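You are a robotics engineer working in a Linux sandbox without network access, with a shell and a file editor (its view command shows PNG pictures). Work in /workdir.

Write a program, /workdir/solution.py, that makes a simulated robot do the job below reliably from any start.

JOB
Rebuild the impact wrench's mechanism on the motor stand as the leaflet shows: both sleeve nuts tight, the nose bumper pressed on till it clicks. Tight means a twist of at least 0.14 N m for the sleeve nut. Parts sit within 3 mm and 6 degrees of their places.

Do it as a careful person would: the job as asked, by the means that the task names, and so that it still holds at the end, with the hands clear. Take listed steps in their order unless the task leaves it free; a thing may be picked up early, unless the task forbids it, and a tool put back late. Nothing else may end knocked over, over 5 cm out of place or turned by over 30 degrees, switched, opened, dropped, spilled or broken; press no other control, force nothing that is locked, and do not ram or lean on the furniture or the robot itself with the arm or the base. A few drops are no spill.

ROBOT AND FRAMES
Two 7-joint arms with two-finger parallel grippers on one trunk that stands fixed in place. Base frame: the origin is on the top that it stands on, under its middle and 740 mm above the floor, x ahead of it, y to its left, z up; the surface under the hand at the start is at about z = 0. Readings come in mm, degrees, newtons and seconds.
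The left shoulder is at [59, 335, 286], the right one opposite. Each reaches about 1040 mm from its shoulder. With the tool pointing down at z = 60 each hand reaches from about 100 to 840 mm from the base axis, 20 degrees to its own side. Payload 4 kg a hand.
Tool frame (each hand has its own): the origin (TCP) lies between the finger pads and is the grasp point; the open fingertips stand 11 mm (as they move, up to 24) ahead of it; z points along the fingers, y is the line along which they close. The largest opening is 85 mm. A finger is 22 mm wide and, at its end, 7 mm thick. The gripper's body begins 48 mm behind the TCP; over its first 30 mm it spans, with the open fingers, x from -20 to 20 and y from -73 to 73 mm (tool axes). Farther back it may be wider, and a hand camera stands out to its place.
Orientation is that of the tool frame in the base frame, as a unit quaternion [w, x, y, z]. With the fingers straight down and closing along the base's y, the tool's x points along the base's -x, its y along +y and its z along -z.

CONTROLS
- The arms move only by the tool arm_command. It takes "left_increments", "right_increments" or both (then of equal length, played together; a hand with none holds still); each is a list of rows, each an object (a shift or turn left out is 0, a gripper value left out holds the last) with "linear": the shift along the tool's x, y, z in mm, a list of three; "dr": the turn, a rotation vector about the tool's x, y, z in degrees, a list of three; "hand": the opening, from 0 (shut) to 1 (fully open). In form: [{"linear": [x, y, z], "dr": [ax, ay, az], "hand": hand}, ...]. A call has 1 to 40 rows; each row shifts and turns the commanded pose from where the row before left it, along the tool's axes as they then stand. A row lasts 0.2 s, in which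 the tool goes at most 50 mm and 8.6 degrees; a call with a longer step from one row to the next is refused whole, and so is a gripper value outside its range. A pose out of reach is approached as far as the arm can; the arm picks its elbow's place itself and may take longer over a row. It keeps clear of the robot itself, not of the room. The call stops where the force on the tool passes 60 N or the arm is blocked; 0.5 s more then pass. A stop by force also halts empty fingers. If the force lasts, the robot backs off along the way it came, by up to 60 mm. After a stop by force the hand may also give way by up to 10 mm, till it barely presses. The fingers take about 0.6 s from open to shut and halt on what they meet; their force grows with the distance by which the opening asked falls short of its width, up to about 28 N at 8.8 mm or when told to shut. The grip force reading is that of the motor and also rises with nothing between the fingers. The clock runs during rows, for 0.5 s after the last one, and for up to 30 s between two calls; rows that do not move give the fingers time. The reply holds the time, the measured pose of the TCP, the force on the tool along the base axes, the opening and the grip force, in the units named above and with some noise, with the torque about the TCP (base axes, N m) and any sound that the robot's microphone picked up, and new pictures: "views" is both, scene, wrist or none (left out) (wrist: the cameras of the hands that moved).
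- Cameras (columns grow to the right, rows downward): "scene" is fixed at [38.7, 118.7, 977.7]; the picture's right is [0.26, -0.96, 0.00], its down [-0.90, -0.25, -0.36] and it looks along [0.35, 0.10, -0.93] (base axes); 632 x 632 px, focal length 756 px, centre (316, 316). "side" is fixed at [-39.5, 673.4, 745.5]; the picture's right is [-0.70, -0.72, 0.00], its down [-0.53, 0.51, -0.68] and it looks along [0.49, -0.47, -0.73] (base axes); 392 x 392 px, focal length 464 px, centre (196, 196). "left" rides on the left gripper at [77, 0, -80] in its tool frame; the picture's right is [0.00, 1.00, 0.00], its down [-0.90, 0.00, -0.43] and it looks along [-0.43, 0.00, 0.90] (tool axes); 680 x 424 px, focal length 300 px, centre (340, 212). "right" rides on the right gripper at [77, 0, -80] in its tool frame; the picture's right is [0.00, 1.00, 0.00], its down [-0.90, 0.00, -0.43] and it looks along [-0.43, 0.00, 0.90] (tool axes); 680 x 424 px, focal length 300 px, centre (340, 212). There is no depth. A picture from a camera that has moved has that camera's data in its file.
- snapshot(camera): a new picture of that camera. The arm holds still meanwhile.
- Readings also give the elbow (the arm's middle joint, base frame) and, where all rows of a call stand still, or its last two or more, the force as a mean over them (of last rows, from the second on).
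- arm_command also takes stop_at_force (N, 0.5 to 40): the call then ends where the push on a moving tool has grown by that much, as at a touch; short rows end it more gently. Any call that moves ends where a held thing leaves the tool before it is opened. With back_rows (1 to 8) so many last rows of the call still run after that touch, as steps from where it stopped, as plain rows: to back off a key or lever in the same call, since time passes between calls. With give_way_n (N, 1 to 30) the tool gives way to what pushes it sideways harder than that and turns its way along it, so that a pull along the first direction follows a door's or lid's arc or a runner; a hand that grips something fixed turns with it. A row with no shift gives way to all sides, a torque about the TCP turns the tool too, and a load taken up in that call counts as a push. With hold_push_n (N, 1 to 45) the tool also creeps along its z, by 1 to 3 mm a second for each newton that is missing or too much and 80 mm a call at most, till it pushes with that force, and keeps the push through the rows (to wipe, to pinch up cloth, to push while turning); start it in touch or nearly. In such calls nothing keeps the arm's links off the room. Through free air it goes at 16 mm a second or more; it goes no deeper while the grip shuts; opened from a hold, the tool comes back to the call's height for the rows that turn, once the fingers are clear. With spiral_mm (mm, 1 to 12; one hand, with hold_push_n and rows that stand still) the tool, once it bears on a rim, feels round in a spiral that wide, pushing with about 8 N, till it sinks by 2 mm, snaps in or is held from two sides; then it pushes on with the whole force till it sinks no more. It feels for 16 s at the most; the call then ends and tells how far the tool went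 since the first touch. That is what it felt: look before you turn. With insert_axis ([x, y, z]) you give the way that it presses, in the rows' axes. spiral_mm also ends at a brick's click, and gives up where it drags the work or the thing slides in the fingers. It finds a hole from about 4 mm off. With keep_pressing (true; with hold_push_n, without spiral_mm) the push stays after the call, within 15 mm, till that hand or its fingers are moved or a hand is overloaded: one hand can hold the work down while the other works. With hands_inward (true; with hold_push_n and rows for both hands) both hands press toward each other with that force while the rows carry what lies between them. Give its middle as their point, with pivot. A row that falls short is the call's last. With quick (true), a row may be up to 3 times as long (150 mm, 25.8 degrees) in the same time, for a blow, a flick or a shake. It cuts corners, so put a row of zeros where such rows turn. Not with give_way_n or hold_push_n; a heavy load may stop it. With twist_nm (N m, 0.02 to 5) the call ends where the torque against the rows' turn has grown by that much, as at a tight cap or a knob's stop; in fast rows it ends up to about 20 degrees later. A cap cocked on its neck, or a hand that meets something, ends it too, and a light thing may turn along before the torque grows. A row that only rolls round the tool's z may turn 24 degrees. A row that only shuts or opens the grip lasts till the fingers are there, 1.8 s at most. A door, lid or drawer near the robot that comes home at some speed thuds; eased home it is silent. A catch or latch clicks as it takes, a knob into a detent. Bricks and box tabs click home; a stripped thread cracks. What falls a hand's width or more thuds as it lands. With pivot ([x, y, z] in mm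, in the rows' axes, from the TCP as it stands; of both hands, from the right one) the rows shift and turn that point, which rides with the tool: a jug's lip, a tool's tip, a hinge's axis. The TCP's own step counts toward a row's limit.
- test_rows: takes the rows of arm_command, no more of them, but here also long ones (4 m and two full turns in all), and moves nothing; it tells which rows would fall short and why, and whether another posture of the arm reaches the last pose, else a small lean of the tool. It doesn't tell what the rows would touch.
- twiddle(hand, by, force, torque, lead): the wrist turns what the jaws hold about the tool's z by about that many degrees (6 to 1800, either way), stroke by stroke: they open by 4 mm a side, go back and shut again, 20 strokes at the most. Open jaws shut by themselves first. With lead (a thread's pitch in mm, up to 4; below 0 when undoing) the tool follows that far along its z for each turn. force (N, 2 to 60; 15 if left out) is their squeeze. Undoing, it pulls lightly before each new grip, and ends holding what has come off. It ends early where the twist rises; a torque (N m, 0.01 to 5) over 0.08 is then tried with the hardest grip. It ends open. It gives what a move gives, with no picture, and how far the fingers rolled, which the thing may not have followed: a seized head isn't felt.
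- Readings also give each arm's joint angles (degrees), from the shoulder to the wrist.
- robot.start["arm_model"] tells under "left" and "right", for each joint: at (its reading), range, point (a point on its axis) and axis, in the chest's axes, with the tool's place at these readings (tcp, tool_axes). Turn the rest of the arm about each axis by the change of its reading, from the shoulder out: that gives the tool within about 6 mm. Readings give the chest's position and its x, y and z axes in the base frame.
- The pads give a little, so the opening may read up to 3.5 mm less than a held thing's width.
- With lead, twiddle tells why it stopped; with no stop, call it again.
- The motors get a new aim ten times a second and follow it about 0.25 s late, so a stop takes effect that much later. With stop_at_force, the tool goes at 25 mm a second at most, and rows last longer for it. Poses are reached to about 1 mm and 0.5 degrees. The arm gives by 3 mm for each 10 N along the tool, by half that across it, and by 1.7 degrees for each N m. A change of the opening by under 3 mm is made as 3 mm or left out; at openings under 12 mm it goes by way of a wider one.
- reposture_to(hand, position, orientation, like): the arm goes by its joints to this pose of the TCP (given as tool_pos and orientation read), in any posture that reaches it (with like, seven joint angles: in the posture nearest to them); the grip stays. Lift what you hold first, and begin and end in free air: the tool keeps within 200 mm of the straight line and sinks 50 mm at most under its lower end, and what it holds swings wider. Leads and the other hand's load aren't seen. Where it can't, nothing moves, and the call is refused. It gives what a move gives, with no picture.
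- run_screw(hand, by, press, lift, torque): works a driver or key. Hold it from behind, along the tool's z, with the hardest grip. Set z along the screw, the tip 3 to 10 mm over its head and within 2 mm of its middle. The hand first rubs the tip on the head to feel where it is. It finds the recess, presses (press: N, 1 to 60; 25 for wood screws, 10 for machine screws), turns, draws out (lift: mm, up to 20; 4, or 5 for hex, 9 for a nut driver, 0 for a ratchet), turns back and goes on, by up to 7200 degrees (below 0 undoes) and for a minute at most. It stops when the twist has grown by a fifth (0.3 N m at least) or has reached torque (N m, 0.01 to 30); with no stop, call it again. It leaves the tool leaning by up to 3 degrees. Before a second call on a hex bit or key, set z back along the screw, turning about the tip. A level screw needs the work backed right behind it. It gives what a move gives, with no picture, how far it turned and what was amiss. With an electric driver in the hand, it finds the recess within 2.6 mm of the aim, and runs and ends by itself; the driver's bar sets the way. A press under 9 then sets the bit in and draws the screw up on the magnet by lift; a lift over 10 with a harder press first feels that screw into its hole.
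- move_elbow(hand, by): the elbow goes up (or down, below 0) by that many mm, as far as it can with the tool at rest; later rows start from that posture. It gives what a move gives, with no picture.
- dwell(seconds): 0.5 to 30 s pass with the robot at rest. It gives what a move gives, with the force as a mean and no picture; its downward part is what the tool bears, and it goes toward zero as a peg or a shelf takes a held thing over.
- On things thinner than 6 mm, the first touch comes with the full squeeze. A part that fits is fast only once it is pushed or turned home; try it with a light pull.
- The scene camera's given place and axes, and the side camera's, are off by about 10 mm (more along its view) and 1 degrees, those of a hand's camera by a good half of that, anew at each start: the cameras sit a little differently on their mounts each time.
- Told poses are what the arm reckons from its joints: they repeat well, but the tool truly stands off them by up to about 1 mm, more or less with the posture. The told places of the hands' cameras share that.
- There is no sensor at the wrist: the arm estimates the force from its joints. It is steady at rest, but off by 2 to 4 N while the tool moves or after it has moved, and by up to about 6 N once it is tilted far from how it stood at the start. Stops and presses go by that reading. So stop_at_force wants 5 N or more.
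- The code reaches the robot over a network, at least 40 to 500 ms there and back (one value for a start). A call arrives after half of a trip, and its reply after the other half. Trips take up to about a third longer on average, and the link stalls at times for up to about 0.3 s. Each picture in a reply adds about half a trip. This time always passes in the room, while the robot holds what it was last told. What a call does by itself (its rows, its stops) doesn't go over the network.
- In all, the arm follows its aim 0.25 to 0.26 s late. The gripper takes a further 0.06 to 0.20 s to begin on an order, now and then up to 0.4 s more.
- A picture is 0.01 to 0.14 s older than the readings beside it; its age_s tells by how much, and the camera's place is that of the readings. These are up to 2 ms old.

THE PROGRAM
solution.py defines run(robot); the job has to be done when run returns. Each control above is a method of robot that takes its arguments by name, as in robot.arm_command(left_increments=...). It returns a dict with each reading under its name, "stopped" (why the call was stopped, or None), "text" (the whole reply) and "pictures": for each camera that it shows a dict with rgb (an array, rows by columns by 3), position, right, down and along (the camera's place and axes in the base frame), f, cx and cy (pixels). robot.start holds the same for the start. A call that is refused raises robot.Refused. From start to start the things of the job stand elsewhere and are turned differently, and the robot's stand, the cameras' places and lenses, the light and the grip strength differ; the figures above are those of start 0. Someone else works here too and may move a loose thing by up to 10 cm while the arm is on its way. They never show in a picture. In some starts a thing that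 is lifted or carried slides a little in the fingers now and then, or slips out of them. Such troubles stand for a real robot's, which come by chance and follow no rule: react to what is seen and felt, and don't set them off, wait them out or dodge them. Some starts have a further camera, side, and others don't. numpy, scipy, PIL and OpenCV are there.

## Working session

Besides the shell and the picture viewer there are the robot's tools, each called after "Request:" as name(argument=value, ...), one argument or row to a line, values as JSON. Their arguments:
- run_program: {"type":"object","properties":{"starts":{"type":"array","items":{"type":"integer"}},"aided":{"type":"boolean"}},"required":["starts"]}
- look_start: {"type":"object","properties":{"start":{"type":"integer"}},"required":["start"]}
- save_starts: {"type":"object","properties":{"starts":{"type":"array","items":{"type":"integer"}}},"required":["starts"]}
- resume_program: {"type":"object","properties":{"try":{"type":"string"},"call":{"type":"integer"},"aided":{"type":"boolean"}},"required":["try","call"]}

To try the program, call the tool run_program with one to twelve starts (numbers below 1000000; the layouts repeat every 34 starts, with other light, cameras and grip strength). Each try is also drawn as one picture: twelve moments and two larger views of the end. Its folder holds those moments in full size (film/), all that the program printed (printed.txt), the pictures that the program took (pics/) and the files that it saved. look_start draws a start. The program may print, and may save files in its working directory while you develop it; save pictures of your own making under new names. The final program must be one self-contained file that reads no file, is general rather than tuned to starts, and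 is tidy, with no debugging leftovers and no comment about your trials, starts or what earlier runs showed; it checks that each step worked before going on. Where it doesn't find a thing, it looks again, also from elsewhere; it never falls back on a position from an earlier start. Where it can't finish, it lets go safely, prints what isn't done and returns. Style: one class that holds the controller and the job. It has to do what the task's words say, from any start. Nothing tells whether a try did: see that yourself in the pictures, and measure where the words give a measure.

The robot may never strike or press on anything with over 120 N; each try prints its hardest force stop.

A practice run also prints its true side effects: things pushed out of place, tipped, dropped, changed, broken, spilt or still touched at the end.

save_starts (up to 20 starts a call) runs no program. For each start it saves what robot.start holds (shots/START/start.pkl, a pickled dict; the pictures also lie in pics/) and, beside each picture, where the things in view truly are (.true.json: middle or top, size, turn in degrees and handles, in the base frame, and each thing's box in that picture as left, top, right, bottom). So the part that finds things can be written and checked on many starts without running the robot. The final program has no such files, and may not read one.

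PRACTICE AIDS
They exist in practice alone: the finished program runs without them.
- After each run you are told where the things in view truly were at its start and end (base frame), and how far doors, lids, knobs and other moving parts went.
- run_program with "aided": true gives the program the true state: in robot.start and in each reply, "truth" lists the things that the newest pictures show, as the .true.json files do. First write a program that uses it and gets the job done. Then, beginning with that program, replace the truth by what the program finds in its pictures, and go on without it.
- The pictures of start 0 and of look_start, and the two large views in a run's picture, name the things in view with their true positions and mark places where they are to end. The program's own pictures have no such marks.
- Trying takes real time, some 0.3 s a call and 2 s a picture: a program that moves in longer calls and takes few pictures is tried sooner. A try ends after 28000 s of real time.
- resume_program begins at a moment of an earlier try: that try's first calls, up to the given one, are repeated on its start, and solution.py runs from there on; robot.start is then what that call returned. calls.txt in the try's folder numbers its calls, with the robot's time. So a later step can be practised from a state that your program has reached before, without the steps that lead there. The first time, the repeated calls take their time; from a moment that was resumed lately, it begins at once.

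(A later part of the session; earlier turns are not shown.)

View /workdir/pics/m1.png

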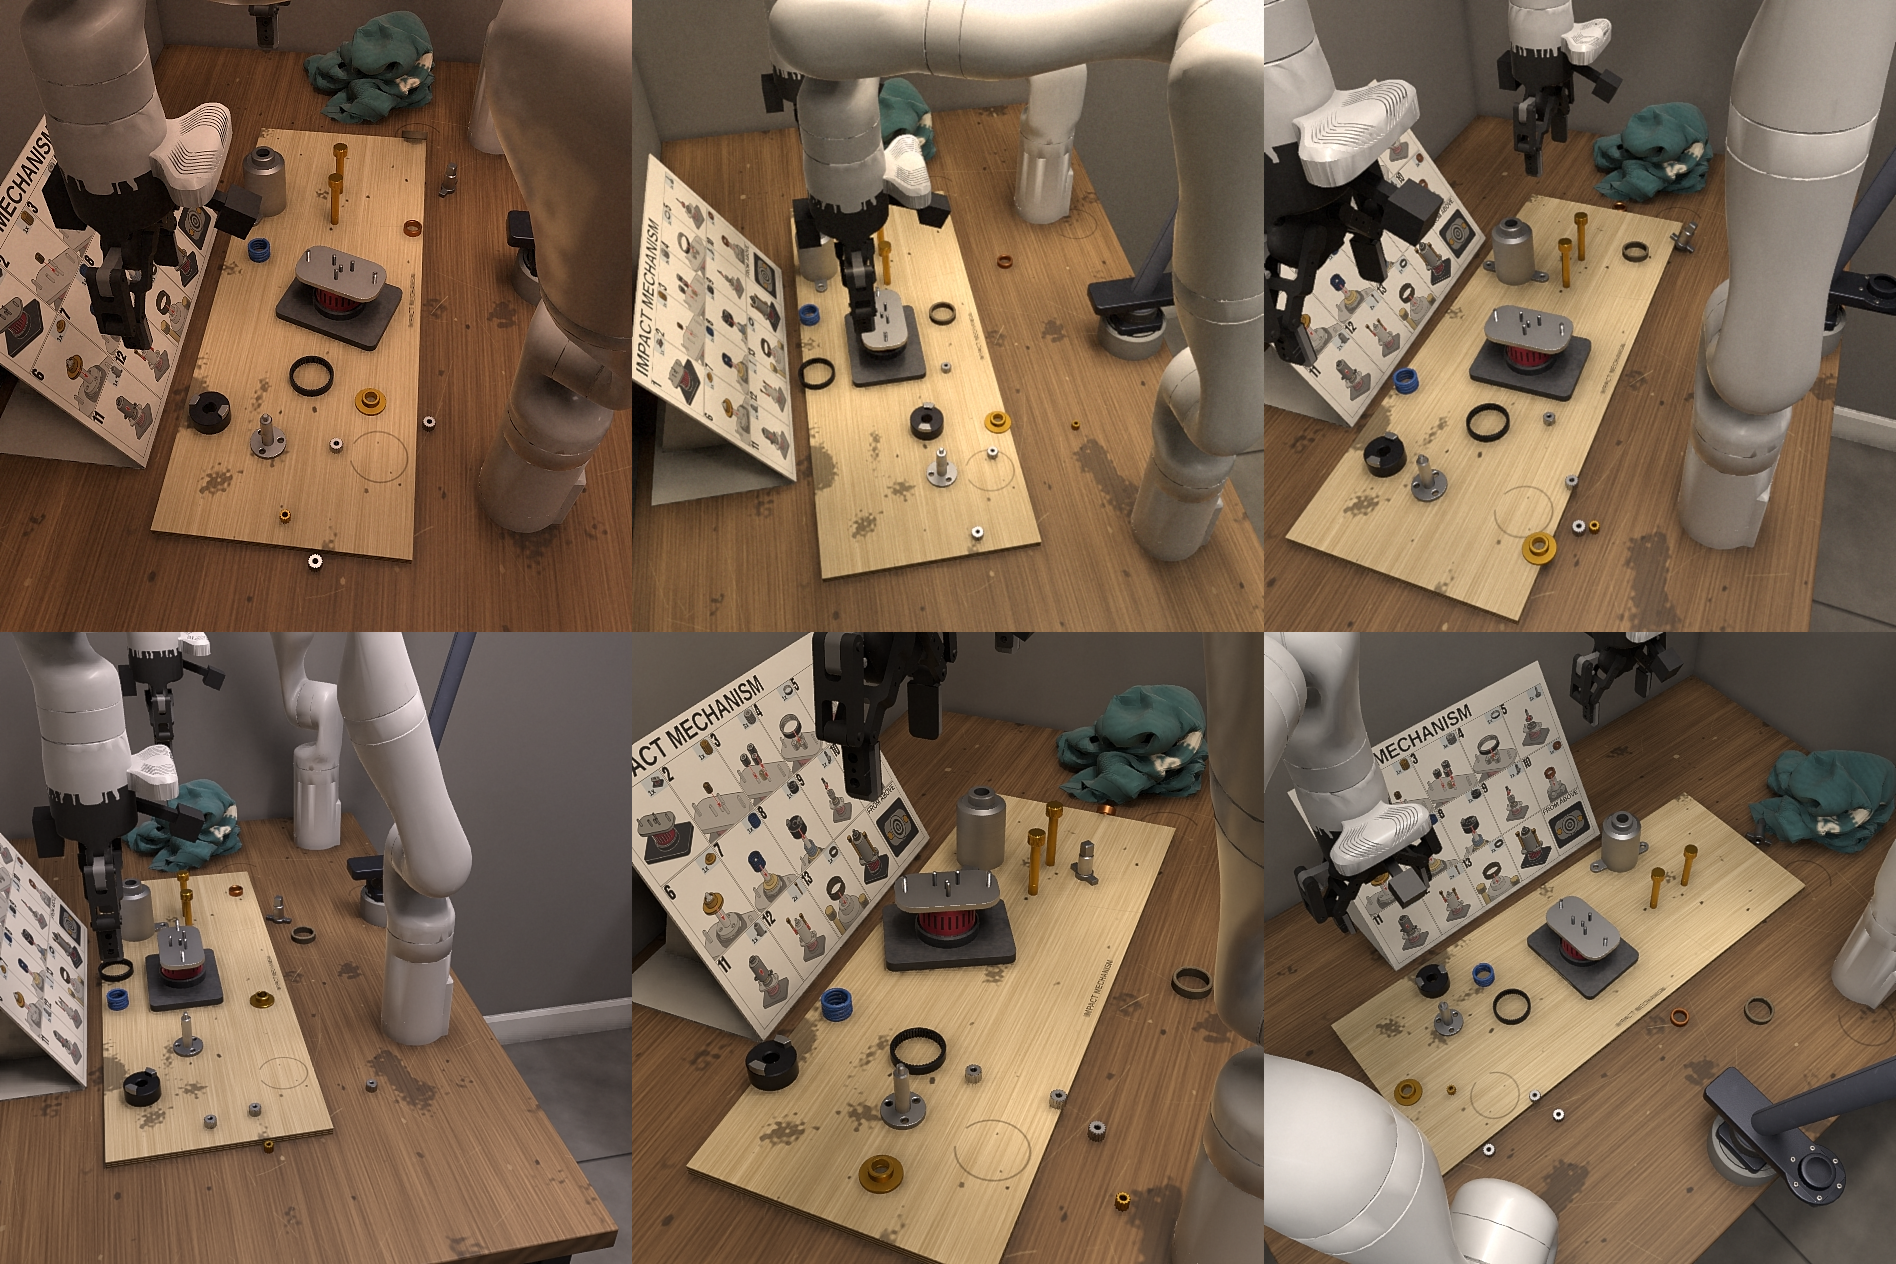

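```bash
cd /workdir; python3 -c "
import json,glob,pickle,collections
import numpy as np
R=collections.defaultdict(list)
for s in range(34):
    t=json.load(open(f'shots/{s}/pics/000_scene.true.json'))['things']
    for x in t:
        R[x['name']].append(x['centre'])
        if x['tilt']!=0: print(s,x['name'],x['centre'],x['yaw'],x['tilt'],x['foot_top_z'])
for k,v in R.items():
    v=np.array(v); print(k,len(v),v.min(0),v.max(0))
for s in range(34):
    t=json.load(open(f'shots/{s}/pics/000_scene.true.json'))['things']
    print(s,[(x['centre'][:2],x['yaw']) for x in t if x['name'] in ('motor stand','sleeve nut','hammer case')])
"
```

```text
0 bronze bushing [213.0, -4.0, 13.0] -95.0 90 [-5.0, 31.0]
1 nose bumper [196.0, -300.0, 17.0] -4.0 36 [-2.0, 36.0]
3 planet gear [203.0, 404.0, 6.0] -121.0 180 [0.0, 12.0]
3 square drive anvil [207.0, -140.0, 31.0] -105.0 20 [-1.0, 63.0]
5 bronze bushing [325.0, -303.0, 13.0] -180.0 46 [-1.0, 26.0]
6 square drive anvil [355.0, -429.0, 11.0] 37.0 91 [-5.0, 28.0]
7 square drive anvil [190.0, 24.0, 10.0] -113.0 95 [-10.0, 30.0]
8 planet gear [199.0, 247.0, 6.0] -74.0 180 [0.0, 12.0]
10 square drive anvil [315.0, -528.0, 10.0] -66.0 96 [-9.0, 28.0]
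10 nose bumper [212.0, -314.0, 13.0] 157.0 21 [-3.0, 29.0]
11 planet gear [315.0, 341.0, 8.0] 2.0 90 [-2.0, 18.0]
12 planet gear [217.0, 359.0, 8.0] 107.0 90 [0.0, 15.0]
13 nose bumper [309.0, -402.0, 16.0] -164.0 30 [-3.0, 35.0]
14 square drive anvil [177.0, 0.0, 10.0] 64.0 96 [-8.0, 27.0]
16 bronze bushing [167.0, 70.0, 12.0] -108.0 38 [-3.0, 27.0]
16 nose bumper [160.0, -146.0, 13.0] -69.0 20 [-3.0, 29.0]
17 planet gear [210.0, 408.0, 8.0] -89.0 90 [-2.0, 18.0]
17 nose bumper [344.0, -255.0, 15.0] -153.0 26 [-4.0, 33.0]
18 spring seat [306.0, 484.0, 14.0] 144.0 27 [-3.0, 32.0]
19 square drive anvil [259.0, -340.0, 10.0] 59.0 94 [-3.0, 23.0]
20 spring seat [219.0, 418.0, 16.0] 117.0 34 [-4.0, 35.0]
21 nose bumper [221.0, -473.0, 16.0] 49.0 33 [-5.0, 38.0]
22 impact hammer [527.0, 417.0, 21.0] -164.0 17 [-2.0, 43.0]
22 nose bumper [210.0, 117.0, 13.0] -93.0 20 [-1.0, 27.0]
23 planet gear [340.0, 333.0, 8.0] -1.0 90 [-3.0, 19.0]
23 nose bumper [220.0, -350.0, 16.0] 165.0 30 [-2.0, 34.0]
25 spring seat [222.0, 356.0, 17.0] -99.0 39 [-2.0, 36.0]
26 spring seat [381.0, 438.0, 13.0] 99.0 23 [-1.0, 27.0]
26 square drive anvil [365.0, -330.0, 11.0] 8.0 91 [-1.0, 24.0]
27 planet gear [314.0, 250.0, 6.0] 55.0 180 [0.0, 12.0]
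28 spring seat [215.0, 374.0, 14.0] 124.0 26 [-3.0, 31.0]
29 square drive anvil [178.0, -330.0, 10.0] 159.0 96 [-8.0, 27.0]
29 bronze bushing [166.0, -114.0, 12.0] 67.0 35 [-3.0, 26.0]
30 spring seat [220.0, 431.0, 16.0] 64.0 36 [-4.0, 36.0]
31 spring seat [349.0, 529.0, 16.0] -149.0 38 [-4.0, 37.0]
31 square drive anvil [214.0, 130.0, 33.0] -80.0 31 [-1.0, 67.0]
32 spring seat [333.0, 330.0, 16.0] -164.0 35 [-3.0, 34.0]
33 spring seat [219.0, 171.0, 15.0] -38.0 31 [-4.0, 34.0]
motor stand 34 [ 285. -136.   57.] [420. 192.  57.]
sun gear 34 [78. 56.  6.] [362. 534.  18.]
planet gear 102 [117. -42.   6.] [386. 545.  18.]
ring gear 34 [279. -13.  18.] [489. 361.  18.]
cam shaft 34 [308.  45.  31.] [528. 414.  43.]
spring seat 34 [ 84. 128.   7.] [383. 529.  19.]
hammer spring 34 [ 335. -182.   11.] [545. 407.  23.]
impact hammer 34 [334.  58.  14.] [533. 419.  26.]
square drive anvil 34 [ 138. -528.   10.] [365. 130.  37.]
bronze bushing 34 [ 150. -389.    6.] [344. 102.  18.]
hammer case 34 [ 396. -326.   60.] [475.  20.  60.]
sleeve nut 68 [ 308. -346.   55.] [360.  24.  55.]
nose bumper 34 [  68. -473.    7.] [360. 127.  19.]
0 [([369.0, 150.0], 170.0), ([446.0, -26.0], -90.0), ([358.0, 24.0], -90.0), ([358.0, -46.0], -90.0)]
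1 [([285.0, 88.0], -18.0), ([416.0, -106.0], 73.0), ([308.0, -76.0], -90.0), ([308.0, -146.0], -90.0)]
2 [([381.0, -36.0], -90.0), ([466.0, -229.0], -90.0), ([358.0, -176.0], -90.0), ([358.0, -246.0], -90.0)]
3 [([347.0, 192.0], 2.0), ([445.0, 20.0], -180.0), ([358.0, 24.0], -90.0), ([358.0, -46.0], -90.0)]
4 [([381.0, 164.0], -90.0), ([446.0, -6.0], -172.0), ([358.0, 24.0], -90.0), ([358.0, -46.0], -90.0)]
5 [([420.0, 47.0], 28.0), ([446.0, -126.0], -90.0), ([358.0, -76.0], -90.0), ([358.0, -146.0], -90.0)]
6 [([366.0, -33.0], -177.0), ([467.0, -202.0], -101.0), ([358.0, -176.0], -90.0), ([358.0, -246.0], -90.0)]
7 [([356.0, 143.0], -2.0), ([444.0, 12.0], -13.0), ([360.0, 17.0], -90.0), ([360.0, -53.0], -90.0)]
8 [([406.0, 43.0], -71.0), ([443.0, -100.0], -2.0), ([358.0, -76.0], -90.0), ([358.0, -146.0], -90.0)]
9 [([381.0, -36.0], -90.0), ([446.0, -226.0], -90.0), ([358.0, -176.0], -90.0), ([358.0, -246.0], -90.0)]
10 [([381.0, -136.0], -90.0), ([450.0, -283.0], 97.0), ([358.0, -276.0], -90.0), ([358.0, -346.0], -90.0)]
11 [([342.0, -27.0], -24.0), ([431.0, -185.0], -108.0), ([358.0, -176.0], -90.0), ([358.0, -246.0], -90.0)]
12 [([334.0, 149.0], 97.0), ([475.0, -23.0], 79.0), ([358.0, 24.0], -90.0), ([358.0, -46.0], -90.0)]
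13 [([396.0, -38.0], -84.0), ([446.0, -226.0], -90.0), ([358.0, -176.0], -90.0), ([358.0, -246.0], -90.0)]
14 [([347.0, 144.0], -162.0), ([446.0, -26.0], -90.0), ([358.0, 24.0], -90.0), ([358.0, -46.0], -90.0)]
15 [([399.0, 129.0], -171.0), ([446.0, -26.0], -90.0), ([358.0, 24.0], -90.0), ([358.0, -46.0], -90.0)]
16 [([310.0, 138.0], 103.0), ([396.0, -76.0], -90.0), ([308.0, -26.0], -90.0), ([308.0, -96.0], -90.0)]
17 [([361.0, 71.0], -173.0), ([446.0, -76.0], -90.0), ([358.0, -26.0], -90.0), ([358.0, -96.0], -90.0)]
18 [([381.0, 114.0], -90.0), ([446.0, -76.0], -90.0), ([358.0, -26.0], -90.0), ([358.0, -96.0], -90.0)]
19 [([359.0, 54.0], -63.0), ([446.0, -126.0], -90.0), ([358.0, -76.0], -90.0), ([358.0, -146.0], -90.0)]
20 [([381.0, 164.0], -90.0), ([446.0, -26.0], -90.0), ([358.0, 24.0], -90.0), ([358.0, -46.0], -90.0)]
21 [([381.0, -136.0], -90.0), ([445.0, -286.0], -118.0), ([358.0, -276.0], -90.0), ([358.0, -346.0], -90.0)]
22 [([381.0, 164.0], -90.0), ([470.0, -29.0], 77.0), ([358.0, 24.0], -90.0), ([358.0, -46.0], -90.0)]
23 [([381.0, -36.0], -90.0), ([446.0, -226.0], -90.0), ([358.0, -176.0], -90.0), ([358.0, -246.0], -90.0)]
24 [([326.0, -27.0], -42.0), ([446.0, -226.0], -90.0), ([358.0, -176.0], -90.0), ([358.0, -246.0], -90.0)]
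25 [([381.0, 64.0], -90.0), ([443.0, -72.0], -19.0), ([358.0, -76.0], -90.0), ([358.0, -146.0], -90.0)]
26 [([367.0, 33.0], 1.0), ([435.0, -118.0], 71.0), ([358.0, -76.0], -90.0), ([358.0, -146.0], -90.0)]
27 [([381.0, -136.0], -90.0), ([470.0, -326.0], -100.0), ([358.0, -276.0], -90.0), ([358.0, -346.0], -90.0)]
28 [([401.0, 192.0], 110.0), ([446.0, -26.0], -90.0), ([358.0, 24.0], -90.0), ([358.0, -46.0], -90.0)]
29 [([291.0, 63.0], 54.0), ([396.0, -126.0], -90.0), ([308.0, -76.0], -90.0), ([308.0, -146.0], -90.0)]
30 [([388.0, 153.0], 106.0), ([446.0, -26.0], -90.0), ([358.0, 24.0], -90.0), ([358.0, -46.0], -90.0)]
31 [([360.0, 139.0], 151.0), ([473.0, -26.0], -88.0), ([358.0, 24.0], -90.0), ([358.0, -46.0], -90.0)]
32 [([362.0, -63.0], -114.0), ([446.0, -226.0], -90.0), ([358.0, -176.0], -90.0), ([358.0, -246.0], -90.0)]
33 [([398.0, -66.0], 13.0), ([446.0, -226.0], -90.0), ([358.0, -176.0], -90.0), ([358.0, -246.0], -90.0)]
```

Request:
look_start(
  start=7,
)

```text
clock: 0.0
left_tool_pos: [427.3, 458.6, 321.9]
left_orientation: [0.0, -0.001, 1.0, 0.0]
left_ft_force: [0.0, 0.0, 0.0]
left_wrist_torque: [0.0, 0.0, 0.0]
left_width: 85.1
left_gripper_force: 0.0
left_joint angles: [28.0, 16.6, 62.9, 92.6, -15.0, 80.0, -143.5]
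left_elbow: [174.9, 279.1, 687.2]
right_tool_pos: [369.3, 71.7, 378.8]
right_orientation: [0.0, 0.0, 1.0, 0.0]
right_ft_force: [0.0, 0.0, 0.0]
right_wrist_torque: [0.0, 0.0, 0.0]
right_width: 85.1
right_gripper_force: 0.1
right_joint angles: [54.1, 27.4, 3.6, 57.4, -1.6, 95.3, 129.0]
right_elbow: [178.2, -176.1, 658.9]
chest position: [-0.0, -0.0, 285.8]
chest axes: [[1.0, 0.0004, 0.0], [-0.0004, 1.0, 0.0], [0.0, 0.0, 1.0]]
pictures: runs/003_start7/pics/000_scene.png, runs/003_start7/pics/000_right.png, runs/003_start7/pics/000_left.png, runs/003_start7/pics/000_side.png
```

View /workdir/runs/003_start7/pics/000_scene.png

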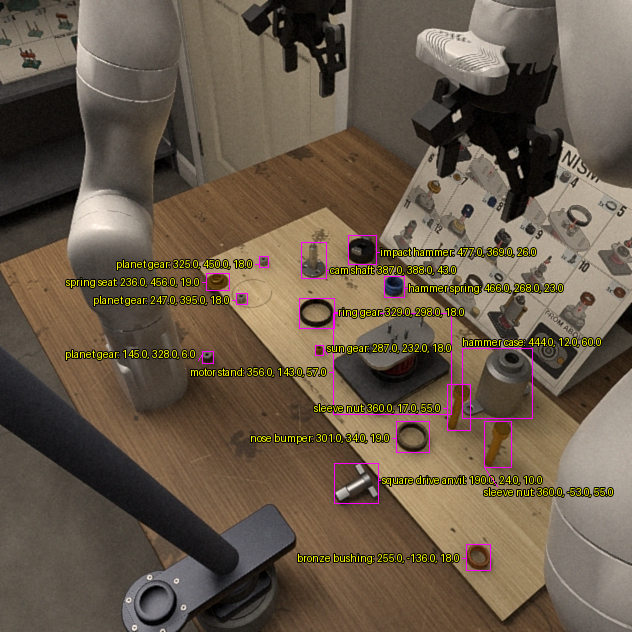

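```bash
mkdir -p /workdir/dev; cd /workdir; cat > dev/base.py <<'EOF'
import numpy as np, cv2, pickle, time
from scipy.spatial.transform import Rotation as Rot

def quat_to_R(q): return Rot.from_quat([q[1],q[2],q[3],q[0]]).as_matrix()
def R_to_quat(R):
    q=Rot.from_matrix(R).as_quat(); return [float(q[3]),float(q[0]),float(q[1]),float(q[2])]
def rv(axis,deg): 
    a=np.array(axis,float); return Rot.from_rotvec(a/np.linalg.norm(a)*np.radians(deg)).as_matrix()
DOWN=np.array([[-1,0,0],[0,1,0],[0,0,-1.]])
def down(yaw=0,pitch=0):
    return rv([0,0,1],yaw)@rv([0,1,0],-pitch)@DOWN

class B:
    def __init__(s,robot):
        s.r=robot; s.last=robot.start; s.n=0
    def pose(s,h): return np.array(s.last[h+'_tool_pos'],float), quat_to_R(s.last[h+'_orientation'])
    def rows(s,p,R,p1,R1,step=45,turn=8,hand=None):
        w=Rot.from_matrix(R.T@R1).as_rotvec()
        n=max(1,int(np.ceil(max(np.linalg.norm(p1-p)/step,np.degrees(np.linalg.norm(w))/turn))))
        out=[];Rk=R
        for k in range(n):
            row={'linear':[float(v) for v in Rk.T@((p1-p)/n)],'dr':[float(v) for v in np.degrees(w/n)]}
            if hand is not None: row['hand']=hand
            out.append(row); Rk=Rk@Rot.from_rotvec(w/n).as_matrix()
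        return out
    def cmd(s,h,rows,**kw):
        s.last=s.r.arm_command(**{h+'_increments':rows},**kw); return s.last
    def move(s,h,p1,R1=None,step=45,turn=8,hand=None,**kw):
        p,R=s.pose(h); p1=np.array(p1,float)
        if R1 is None: R1=R
        rows=s.rows(p,R,p1,R1,step,turn,hand)
        for i in range(0,len(rows),40):
            s.cmd(h,rows[i:i+40],**kw)
            if s.last['stopped']: break
        p,R=s.pose(h)
        print('move',h,p1.round(1),'err',(p-p1).round(2),np.degrees(Rot.from_matrix(R@R1.T).as_rotvec()).round(2),s.last['stopped'],'t',s.last['clock'],'j',s.last[h+'_joint angles'],'F',s.last[h+'_ft_force'],'w',s.last[h+'_width'])
        return s.last
    def snap(s,c,name=None):
        r=s.r.snapshot(camera=c)
        pic=r['pictures'][c]
        pickle.dump({'pic':pic,'r':{k:v for k,v in r.items() if k!='pictures'}},open(f'{name or s.n}.pkl','wb')); s.n+=1
        return r
EOF
cat > dev/e1.py <<'EOF'
def run(robot):
    b=B(robot)
    b.move('left',[350,560,350],down(0))
    r=b.move('right',[480,170,330],down(0,25))
    print(r['text'])
    r=b.snap('right'); print(r['text']); print(r.keys())
    for z,x in ((260,570),(190,520),(130,470)):
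        for y in (300,200,100,10):
            b.move('right',[x-20,y,z+30],down(0,20))
            b.snap('right')
    b.move('right',[400,10,300],down(0,0))
EOF
cat dev/base.py dev/e1.py > solution.py; python3 -c "
import numpy as np, json
c=json.load(open('start0/pics/000_scene.json'))
def ray(c,u,v): return np.array(c['along'])+np.array(c['right'])*(u-c['cx'])/c['f']+np.array(c['down'])*(v-c['cy'])/c['f']
def tri(obs):
    A=np.zeros((3,3));b=np.zeros(3)
    for c,u,v in obs:
        d=ray(c,u,v);d/=np.linalg.norm(d);P=np.eye(3)-np.outer(d,d);A+=P;b+=P@np.array(c['position'])
    return np.linalg.solve(A,b)
s=json.load(open('start0/pics/000_side.json'))
l=json.load(open('start0/pics/000_left.json'))
r=json.load(open('start0/pics/000_right.json'))
print(tri([(c,253,214),(l,289,237)]))
print(tri([(c,272,7),(s,38,128)]))
print(tri([(r,304,231),(s,247,124)]))
"
```

```text
[570.67444828 366.06621275 -62.33193993]
[768.58391372 379.59935313 132.30319773]
[511.01072522 -35.83773208  37.07278652]
```

Request:
run_program(
  starts=[0],
)

```text
start 0: the program ran to its end; ended at 27 s after 28 calls; force stops 0; side effects: none; picture: runs/004_start0/film.png
truly, at the start (base frame, mm): motor stand middle [369.0, 150.0, 57.0], turned 170.0 degrees; sun gear middle [279.0, 449.0, 18.0], turned 45.0 degrees; planet gear middle [146.0, 383.0, 6.0], turned -17.0 degrees; planet gear middle [295.0, 245.0, 18.0], turned -115.0 degrees; planet gear middle [238.0, 343.0, 18.0], turned 1.0 degrees; ring gear middle [360.0, 290.0, 18.0], turned 136.0 degrees; cam shaft middle [399.0, 377.0, 43.0], turned 25.0 degrees; spring seat middle [264.0, 394.0, 19.0], turned -150.0 degrees; hammer spring middle [466.0, 340.0, 23.0], turned -104.0 degrees; impact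 hammer middle [533.0, 419.0, 14.0], turned -106.0 degrees; square drive anvil middle [238.0, -116.0, 37.0], turned -170.0 degrees; bronze bushing middle [213.0, -4.0, 13.0], turned -95.0 degrees; hammer case middle [446.0, -26.0, 60.0], turned -90.0 degrees; sleeve nut middle [358.0, 24.0, 55.0], turned -90.0 degrees; sleeve nut middle [358.0, -46.0, 55.0], turned -90.0 degrees; nose bumper middle [305.0, -7.0, 19.0], turned -138.0 degrees
truly, at the end (base frame, mm): motor stand middle [369.0, 150.0, 57.0], turned 170.0 degrees; sun gear middle [279.0, 449.0, 18.0], turned 45.0 degrees; planet gear middle [146.0, 383.0, 6.0], turned -17.0 degrees; planet gear middle [295.0, 245.0, 18.0], turned -115.0 degrees; planet gear middle [238.0, 343.0, 18.0], turned 1.0 degrees; ring gear middle [360.0, 290.0, 18.0], turned 136.0 degrees; cam shaft middle [399.0, 377.0, 43.0], turned 25.0 degrees; spring seat middle [264.0, 394.0, 19.0], turned -150.0 degrees; hammer spring middle [466.0, 340.0, 23.0], turned -104.0 degrees; impact hammer middle [533.0, 419.0, 14.0], turned -106.0 degrees; square drive anvil middle [238.0, -116.0, 37.0], turned -170.0 degrees; bronze bushing middle [213.0, -4.0, 13.0], turned -95.0 degrees; hammer case middle [446.0, -26.0, 60.0], turned -90.0 degrees; sleeve nut middle [358.0, 24.0, 55.0], turned -90.0 degrees; sleeve nut middle [358.0, -46.0, 55.0], turned -90.0 degrees; nose bumper middle [305.0, -7.0, 19.0], turned -138.0 degrees
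.0]
right_tool_pos: [480.2, 169.6, 330.0]
right_orientation: [0.217, 0.0, 0.976, -0.002]
right_ft_force: [-1.6, -0.8, 0.3]
right_wrist_torque: [0.01, -0.3, 0.06]
right_width: 85.3
right_gripper_force: 0.0
right_joint angles: [62.7, 38.8, 6.7, 51.8, 17.3, 76.6, 120.0]
right_elbow: [186.0, -97.9, 613.1]
right joints allow a turn about the tool's z of: [330.0, -60.0]
chest position: [-0.1, -0.0, 285.7]
chest axes: [[1.0, 0.0, 0.0], [0.0, 1.0, 0.0], [0.0, 0.0, 1.0]]
taken
dict_keys(['stopped', 'text', 'taken', 'pictures'])
move right [550. 300. 290.] err [-29.9 -55.3  16.8] [ 0.32 -2.26  0.17] None t 5.1 j [59.1, 64.1, 9.5, 2.3, 9.7, 100.7, 127.0] F [-0.6, -1.2, 1.1] w 85.3
move right [550. 200. 290.] err [-0.7 -0.2  0.2] [0.   0.08 0.  ] None t 6.6 j [55.6, 54.8, 7.8, 25.4, 9.1, 87.5, 128.9] F [-0.5, -0.1, 2.2] w 85.3
move right [550. 100. 290.] err [-0.5  0.1 -0.6] [ 0.21 -0.04  0.15] None t 7.9 j [51.0, 38.6, 6.4, 57.7, 10.9, 70.1, 131.2] F [-1.0, -0.8, 0.7] w 85.3
move right [550.  10. 290.] err [-0.5 -0.4  0.4] [ 0.04 -0.04 -0.23] None t 9.3 j [46.0, 29.3, 7.9, 73.9, 10.0, 61.8, 136.5] F [0.0, 0.3, 1.0] w 85.3
move right [500. 300. 220.] err [  2.6 -17.1   3.1] [ 0.11 -0.04  0.02] None t 12.2 j [61.2, 71.3, 6.4, 1.2, 11.2, 97.1, 122.8] F [-1.1, -1.4, 0.5] w 85.3
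move right [500. 200. 220.] err [ 0.7  0.  -0.2] [ 0.11 -0.04  0.02] None t 15.0 j [59.8, 48.7, 5.8, 50.9, 13.0, 69.6, 120.2] F [-0.3, -0.7, 1.1] w 85.3
move right [500. 100. 220.] err [-0.2 -0.1  0.3] [ 0.11 -0.04  0.02] None t 16.4 j [54.6, 36.4, 4.7, 74.7, 15.0, 56.9, 122.0] F [-1.0, 0.7, 0.8] w 85.3
move right [500.  10. 220.] err [-0.5  0.3  0.2] [-0.15 -0.15  0.21] None t 17.5 j [49.7, 28.0, 6.3, 89.8, 14.9, 48.7, 127.2] F [-0.6, -0.3, 1.0] w 85.3
move right [450. 300. 160.] err [ 1.8 -0.7  0.7] [-0.09  0.3  -0.13] None t 20.5 j [66.5, 64.0, 4.9, 29.2, 13.7, 78.6, 113.5] F [-0.8, -1.2, 1.6] w 85.3
move right [450. 200. 160.] err [-0.6  0.1 -1. ] [ 0.02 -0.04 -0.11] None t 22.6 j [65.1, 47.5, 7.0, 65.0, 14.4, 58.6, 112.6] F [0.9, -1.4, 0.6] w 85.3
move right [450. 100. 160.] err [0.5 0.1 0.6] [ 0.23 -0.04  0.04] None t 23.9 j [60.3, 36.6, 6.5, 86.6, 17.3, 46.5, 113.7] F [-2.1, -0.8, 1.7] w 85.3
move right [450.  10. 160.] err [-0.9 -0.1 -0.2] [-0.25 -0.15  0.07] None t 25.3 j [56.0, 28.9, 8.3, 101.7, 18.7, 37.9, 117.3] F [0.7, -0.5, 0.1] w 85.3
move right [400.  10. 300.] err [1.  0.4 0.3] [ 0.   -0.11 -0.34] None t 26.8 j [44.6, 24.3, -0.3, 76.7, 0.2, 79.0, 134.8] F [-0.7, -0.1, 0.5] w 85.3
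```

```bash
cd /workdir; ls runs/004_start0 runs/004_start0/*/; cat runs/004_start0/calls.txt | head; head -30 runs/004_start0/printed.txt; cat > dev/mont.py <<'EOF'
import sys
from PIL import Image
def mont(files,out,cols=2,scale=1,rot=False,crop=None):
    ims=[Image.open(f).convert('RGB') for f in files]
    if crop: ims=[i.crop(crop) for i in ims]
    if rot: ims=[i.rotate(180) for i in ims]
    ims=[i.resize((int(i.width*scale),int(i.height*scale)),Image.BICUBIC) for i in ims]
    w=max(i.width for i in ims);h=max(i.height for i in ims)
    W=Image.new('RGB',(w*cols,h*((len(ims)+cols-1)//cols)))
    for k,i in enumerate(ims): W.paste(i,((k%cols)*w,(k//cols)*h))
    W.save(out)
if __name__=='__main__':
    import argparse
    a=argparse.ArgumentParser();a.add_argument('files',nargs='+');a.add_argument('-o',default='/workdir/pics/m.png');a.add_argument('-c',type=int,default=2);a.add_argument('-s',type=float,default=1);a.add_argument('-r',action='store_true');a.add_argument('--crop',type=int,nargs=4)
    a=a.parse_args();mont(a.files,a.o,a.c,a.s,a.r,a.crop)
EOF
python3 dev/mont.py $(ls runs/004_start0/pics/*right.png | tail -12) -c 3 -r
```

```text
runs/004_start0:
0.pkl
1.pkl
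10.pkl
11.pkl
12.pkl
2.pkl
3.pkl
4.pkl
5.pkl
6.pkl
7.pkl
8.pkl
9.pkl
calls.txt
film
film.png
pics
printed.txt
solution.py

runs/004_start0/film/:
00_0s.png
01_0s.png
02_5s.png
03_5s.png
04_12s.png
05_12s.png
06_18s.png
07_18s.png
08_23s.png
09_23s.png
10_27s.png
11_27s.png

runs/004_start0/pics/:
000_left.json
000_left.png
000_right.json
000_right.png
000_scene.json
000_scene.png
000_side.json
000_side.png
003_right.json
003_right.png
006_right.json
006_right.png
008_right.json
008_right.png
010_right.json
010_right.png
012_right.json
012_right.png
015_right.json
015_right.png
017_right.json
017_right.png
019_right.json
019_right.png
022_right.json
022_right.png
024_right.json
024_right.png
027_right.json
027_right.png
029_right.json
029_right.png
031_right.json
031_right.png
1 1.2 s arm_command
2 2.8 s arm_command
3 2.9 s snapshot
4 5.1 s arm_command
5 5.2 s snapshot
6 6.6 s arm_command
7 6.7 s snapshot
8 7.9 s arm_command
9 8.0 s snapshot
10 9.3 s arm_command
move left [350. 560. 350.] err [-0.1  0.6  0.1] [-0.23  0.    0.11] None t 1.2 j [-15.9, 8.1, 27.1, 90.4, -3.8, 82.5, -136.9] F [0.7, -0.4, 0.4] w 85.3
move right [480. 170. 330.] err [ 0.2 -0.4  0. ] [-0.22 -0.07 -0.05] None t 2.8 j [62.7, 38.8, 6.7, 51.8, 17.3, 76.6, 120.0] F [-1.6, -0.8, 0.3] w 85.3
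clock: 2.8
left_tool_pos: [350.0, 560.1, 350.0]
left_orientation: [0.0, -0.001, 1.0, 0.0]
left_ft_force: [0.6, -0.5, -0.5]
left_wrist_torque: [0.23, 0.03, 0.14]
left_width: 85.3
left_gripper_force: 0.1
left_joint angles: [-15.7, 8.0, 27.0, 90.5, -3.6, 82.3, -137.1]
left_elbow: [117.0, 352.1, 702.0]
right_tool_pos: [480.2, 169.6, 330.0]
right_orientation: [0.217, 0.0, 0.976, -0.002]
right_ft_force: [-1.6, -0.8, 0.3]
right_wrist_torque: [0.01, -0.3, 0.06]
right_width: 85.3
right_gripper_force: 0.0
right_joint angles: [62.7, 38.8, 6.7, 51.8, 17.3, 76.6, 120.0]
right_elbow: [186.0, -97.9, 613.1]
right joints allow a turn about the tool's z of: [330.0, -60.0]
chest position: [-0.1, -0.0, 285.7]
chest axes: [[1.0, 0.0, 0.0], [0.0, 1.0, 0.0], [0.0, 0.0, 1.0]]
taken
dict_keys(['stopped', 'text', 'taken', 'pictures'])
move right [550. 300. 290.] err [-29.9 -55.3  16.8] [ 0.32 -2.26  0.17] None t 5.1 j [59.1, 64.1, 9.5, 2.3, 9.7, 100.7, 127.0] F [-0.6, -1.2, 1.1] w 85.3
move right [550. 200. 290.] err [-0.7 -0.2  0.2] [0.   0.08 0.  ] None t 6.6 j [55.6, 54.8, 7.8, 25.4, 9.1, 87.5, 128.9] F [-0.5, -0.1, 2.2] w 85.3
move right [550. 100. 290.] err [-0.5  0.1 -0.6] [ 0.21 -0.04  0.15] None t 7.9 j [51.0, 38.6, 6.4, 57.7, 10.9, 70.1, 131.2] F [-1.0, -0.8, 0.7] w 85.3
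move right [550.  10. 290.] err [-0.5 -0.4  0.4] [ 0.04 -0.04 -0.23] None t 9.3 j [46.0, 29.3, 7.9, 73.9, 10.0, 61.8, 136.5] F [0.0, 0.3, 1.0] w 85.3
move right [500. 300. 220.] err [  2.6 -17.1   3.1] [ 0.11 -0.04  0.02] None t 12.2 j [61.2, 71.3, 6.4, 1.2, 11.2, 97.1, 122.8] F [-1.1, -1.4, 0.5] w 85.3
move right [500. 200. 220.] err [ 0.7  0.  -0.2] [ 0.11 -0.04  0.02] None t 15.0 j [59.8, 48.7, 5.8, 50.9, 13.0, 69.6, 120.2] F [-0.3, -0.7, 1.1] w 85.3
```

View /workdir/pics/m.png

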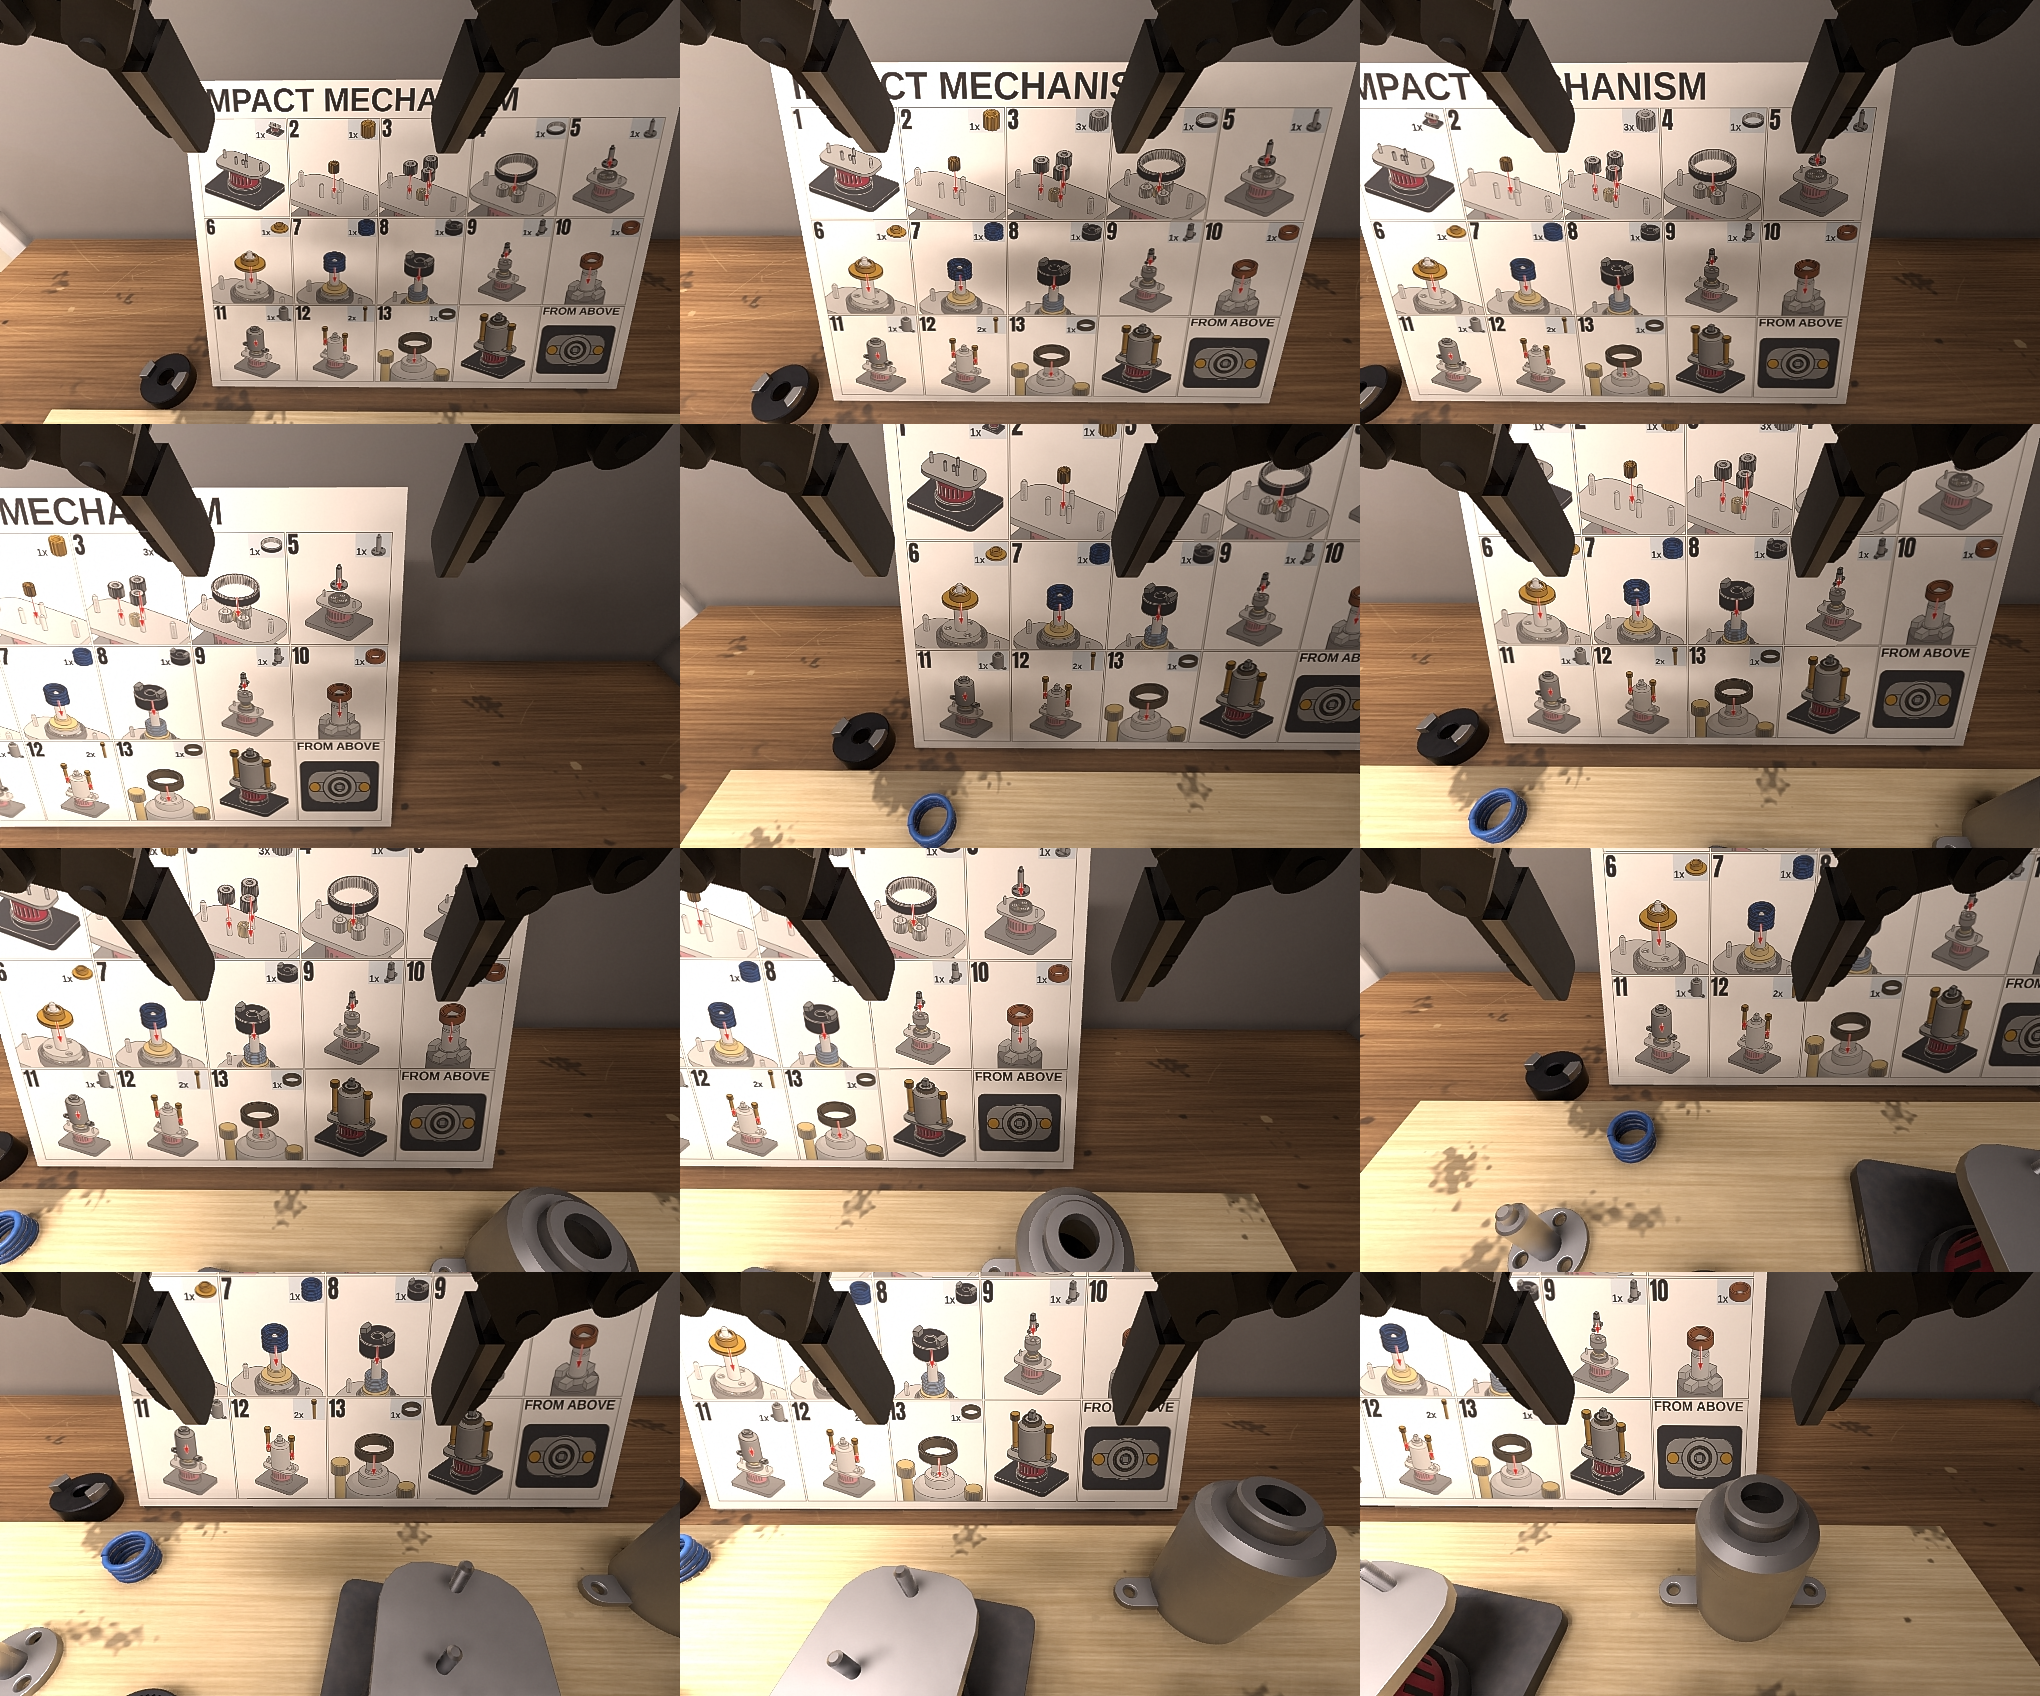

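```bash
cd /workdir; cat > dev/geo.py <<'EOF'
import numpy as np, json, pickle, cv2
def load(f):
    if f.endswith('.pkl'):
        return pickle.load(open(f,'rb'))['pic']
    c=json.load(open(f[:-4]+'.json'))
    c={k:(np.array(v) if isinstance(v,list) else v) for k,v in c.items()}
    c['rgb']=cv2.imread(f)[:,:,::-1].copy()
    return c
def ray(c,u,v): return np.array(c['along'])+np.array(c['right'])*(u-c['cx'])/c['f']+np.array(c['down'])*(v-c['cy'])/c['f']
def tri(obs):
    A=np.zeros((3,3));b=np.zeros(3)
    for c,u,v in obs:
        d=ray(c,u,v);d/=np.linalg.norm(d);P=np.eye(3)-np.outer(d,d);A+=P;b+=P@np.array(c['position'])
    return np.linalg.solve(A,b)
def proj(c,P):
    d=np.asarray(P,float)-c['position']; z=d@c['along']
    return np.stack([c['cx']+c['f']*(d@c['right'])/z,c['cy']+c['f']*(d@c['down'])/z],-1)
EOF
python3 -c "
import sys; sys.path.insert(0,'dev')
from geo import *
c=[load(f'runs/004_start0/{i}.pkl') for i in range(1,13)]
def o(k,x,y): return (c[k],680-(x-680*(k%3)),424-(y-424*(k//3)))
print(tri([o(1,835,402),o(5,1506,744),o(4,915,748),o(9,140,1506)]))
print(tri([o(1,1269,403),o(3,390,827),o(7,1073,1168),o(9,607,1507)]))
print(tri([o(2,1897,62),o(3,408,487)]))
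"

```

```text
[528.26725459 379.0217036    4.89222876]
[527.635675   -39.25436752   5.3865609 ]
[676.81281298 -39.49298369 265.60499321]
```

```bash
cd /workdir; python3 -c "
import cv2,numpy as np
for s in range(34):
    o=[]
    for h in ('left','right'):
        im=cv2.imread(f'shots/{s}/pics/000_{h}.png'); g=cv2.cvtColor(im,cv2.COLOR_BGR2GRAY).astype(np.float32)
        gx=np.hypot(cv2.Sobel(g,-1,1,0),cv2.Sobel(g,-1,0,1)); gb=cv2.GaussianBlur(g,(0,0),2); gy=np.hypot(cv2.Sobel(gb,-1,1,0),cv2.Sobel(gb,-1,0,1))
        f=g[400:420,0:60]; n=np.median(np.abs(g-cv2.medianBlur(g,3)))
        o.append((round(float(np.percentile(gx,99.5)/np.percentile(gy,99.5)),2),float(n),im.reshape(-1,3).mean(0)[::-1].round().tolist(), round(float((im.max(2)>252).mean()),2)))
    print(s,o)
"; python3 dev/mont.py shots/{1,2,5,9,13,18,21,26,27,30,32,33}/pics/000_left.png -c 3 -r
```

```text
0 [(2.18, 0.0, [147.0, 125.0, 103.0], 0.0), (2.82, 1.0, [152.0, 136.0, 114.0], 0.24)]
1 [(2.6, 1.0, [106.0, 92.0, 77.0], 0.0), (2.61, 1.0, [115.0, 100.0, 80.0], 0.0)]
2 [(2.91, 1.0, [150.0, 131.0, 107.0], 0.07), (2.48, 0.0, [145.0, 128.0, 101.0], 0.0)]
3 [(2.35, 1.0, [122.0, 103.0, 83.0], 0.0), (2.72, 1.0, [129.0, 108.0, 80.0], 0.0)]
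4 [(2.81, 1.0, [107.0, 95.0, 84.0], 0.0), (2.28, 1.0, [148.0, 130.0, 112.0], 0.01)]
5 [(2.43, 1.0, [116.0, 93.0, 70.0], 0.0), (2.77, 1.0, [132.0, 109.0, 82.0], 0.0)]
6 [(2.66, 1.0, [130.0, 109.0, 86.0], 0.0), (2.79, 1.0, [111.0, 98.0, 81.0], 0.0)]
7 [(2.56, 1.0, [122.0, 108.0, 89.0], 0.0), (2.87, 1.0, [116.0, 106.0, 87.0], 0.0)]
8 [(2.58, 1.0, [111.0, 97.0, 75.0], 0.0), (2.59, 1.0, [123.0, 111.0, 90.0], 0.0)]
9 [(3.04, 1.0, [117.0, 98.0, 76.0], 0.0), (3.37, 1.0, [140.0, 115.0, 89.0], 0.01)]
10 [(3.11, 1.0, [125.0, 106.0, 85.0], 0.0), (2.92, 1.0, [106.0, 92.0, 72.0], 0.0)]
11 [(3.13, 1.0, [135.0, 118.0, 99.0], 0.0), (3.1, 1.0, [152.0, 135.0, 112.0], 0.06)]
12 [(2.43, 1.0, [136.0, 123.0, 107.0], 0.0), (2.68, 1.0, [139.0, 123.0, 104.0], 0.0)]
13 [(2.29, 1.0, [120.0, 102.0, 80.0], 0.0), (2.1, 1.0, [109.0, 95.0, 78.0], 0.0)]
14 [(2.42, 1.0, [132.0, 112.0, 90.0], 0.0), (2.58, 1.0, [167.0, 141.0, 111.0], 0.22)]
15 [(2.09, 0.0, [102.0, 86.0, 72.0], 0.0), (2.66, 1.0, [127.0, 111.0, 93.0], 0.0)]
16 [(2.63, 1.0, [106.0, 95.0, 83.0], 0.0), (2.24, 1.0, [108.0, 95.0, 80.0], 0.0)]
17 [(2.95, 1.0, [124.0, 108.0, 81.0], 0.0), (1.91, 1.0, [111.0, 100.0, 78.0], 0.0)]
18 [(2.37, 1.0, [101.0, 90.0, 72.0], 0.0), (2.81, 1.0, [108.0, 96.0, 76.0], 0.0)]
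19 [(3.0, 1.0, [133.0, 110.0, 83.0], 0.0), (2.78, 1.0, [144.0, 127.0, 104.0], 0.01)]
20 [(2.53, 1.0, [117.0, 99.0, 79.0], 0.0), (2.15, 0.0, [130.0, 108.0, 83.0], 0.0)]
21 [(2.25, 1.0, [125.0, 112.0, 96.0], 0.0), (3.08, 1.0, [146.0, 133.0, 111.0], 0.06)]
22 [(2.19, 1.0, [115.0, 100.0, 77.0], 0.0), (2.32, 1.0, [122.0, 106.0, 83.0], 0.0)]
23 [(3.18, 1.0, [147.0, 127.0, 107.0], 0.01), (2.04, 0.0, [135.0, 115.0, 95.0], 0.0)]
24 [(2.7, 1.0, [137.0, 112.0, 86.0], 0.01), (2.47, 0.0, [120.0, 103.0, 82.0], 0.0)]
25 [(2.62, 1.0, [116.0, 98.0, 81.0], 0.0), (2.48, 1.0, [120.0, 107.0, 91.0], 0.0)]
26 [(3.09, 1.0, [115.0, 108.0, 96.0], 0.0), (2.75, 1.0, [127.0, 116.0, 99.0], 0.0)]
27 [(3.61, 2.0, [123.0, 108.0, 90.0], 0.0), (2.25, 0.0, [141.0, 122.0, 96.0], 0.04)]
28 [(2.4, 1.0, [97.0, 84.0, 70.0], 0.0), (2.36, 1.0, [125.0, 113.0, 90.0], 0.0)]
29 [(2.04, 1.0, [119.0, 100.0, 79.0], 0.0), (3.03, 2.0, [126.0, 109.0, 86.0], 0.0)]
30 [(2.42, 0.0, [124.0, 110.0, 96.0], 0.0), (3.17, 1.0, [97.0, 89.0, 77.0], 0.0)]
31 [(2.53, 1.0, [104.0, 87.0, 69.0], 0.0), (2.52, 1.0, [140.0, 117.0, 98.0], 0.05)]
32 [(2.01, 0.0, [168.0, 147.0, 124.0], 0.16), (1.98, 0.0, [156.0, 134.0, 110.0], 0.06)]
33 [(2.54, 1.0, [123.0, 109.0, 86.0], 0.0), (2.49, 1.0, [137.0, 121.0, 97.0], 0.02)]
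```

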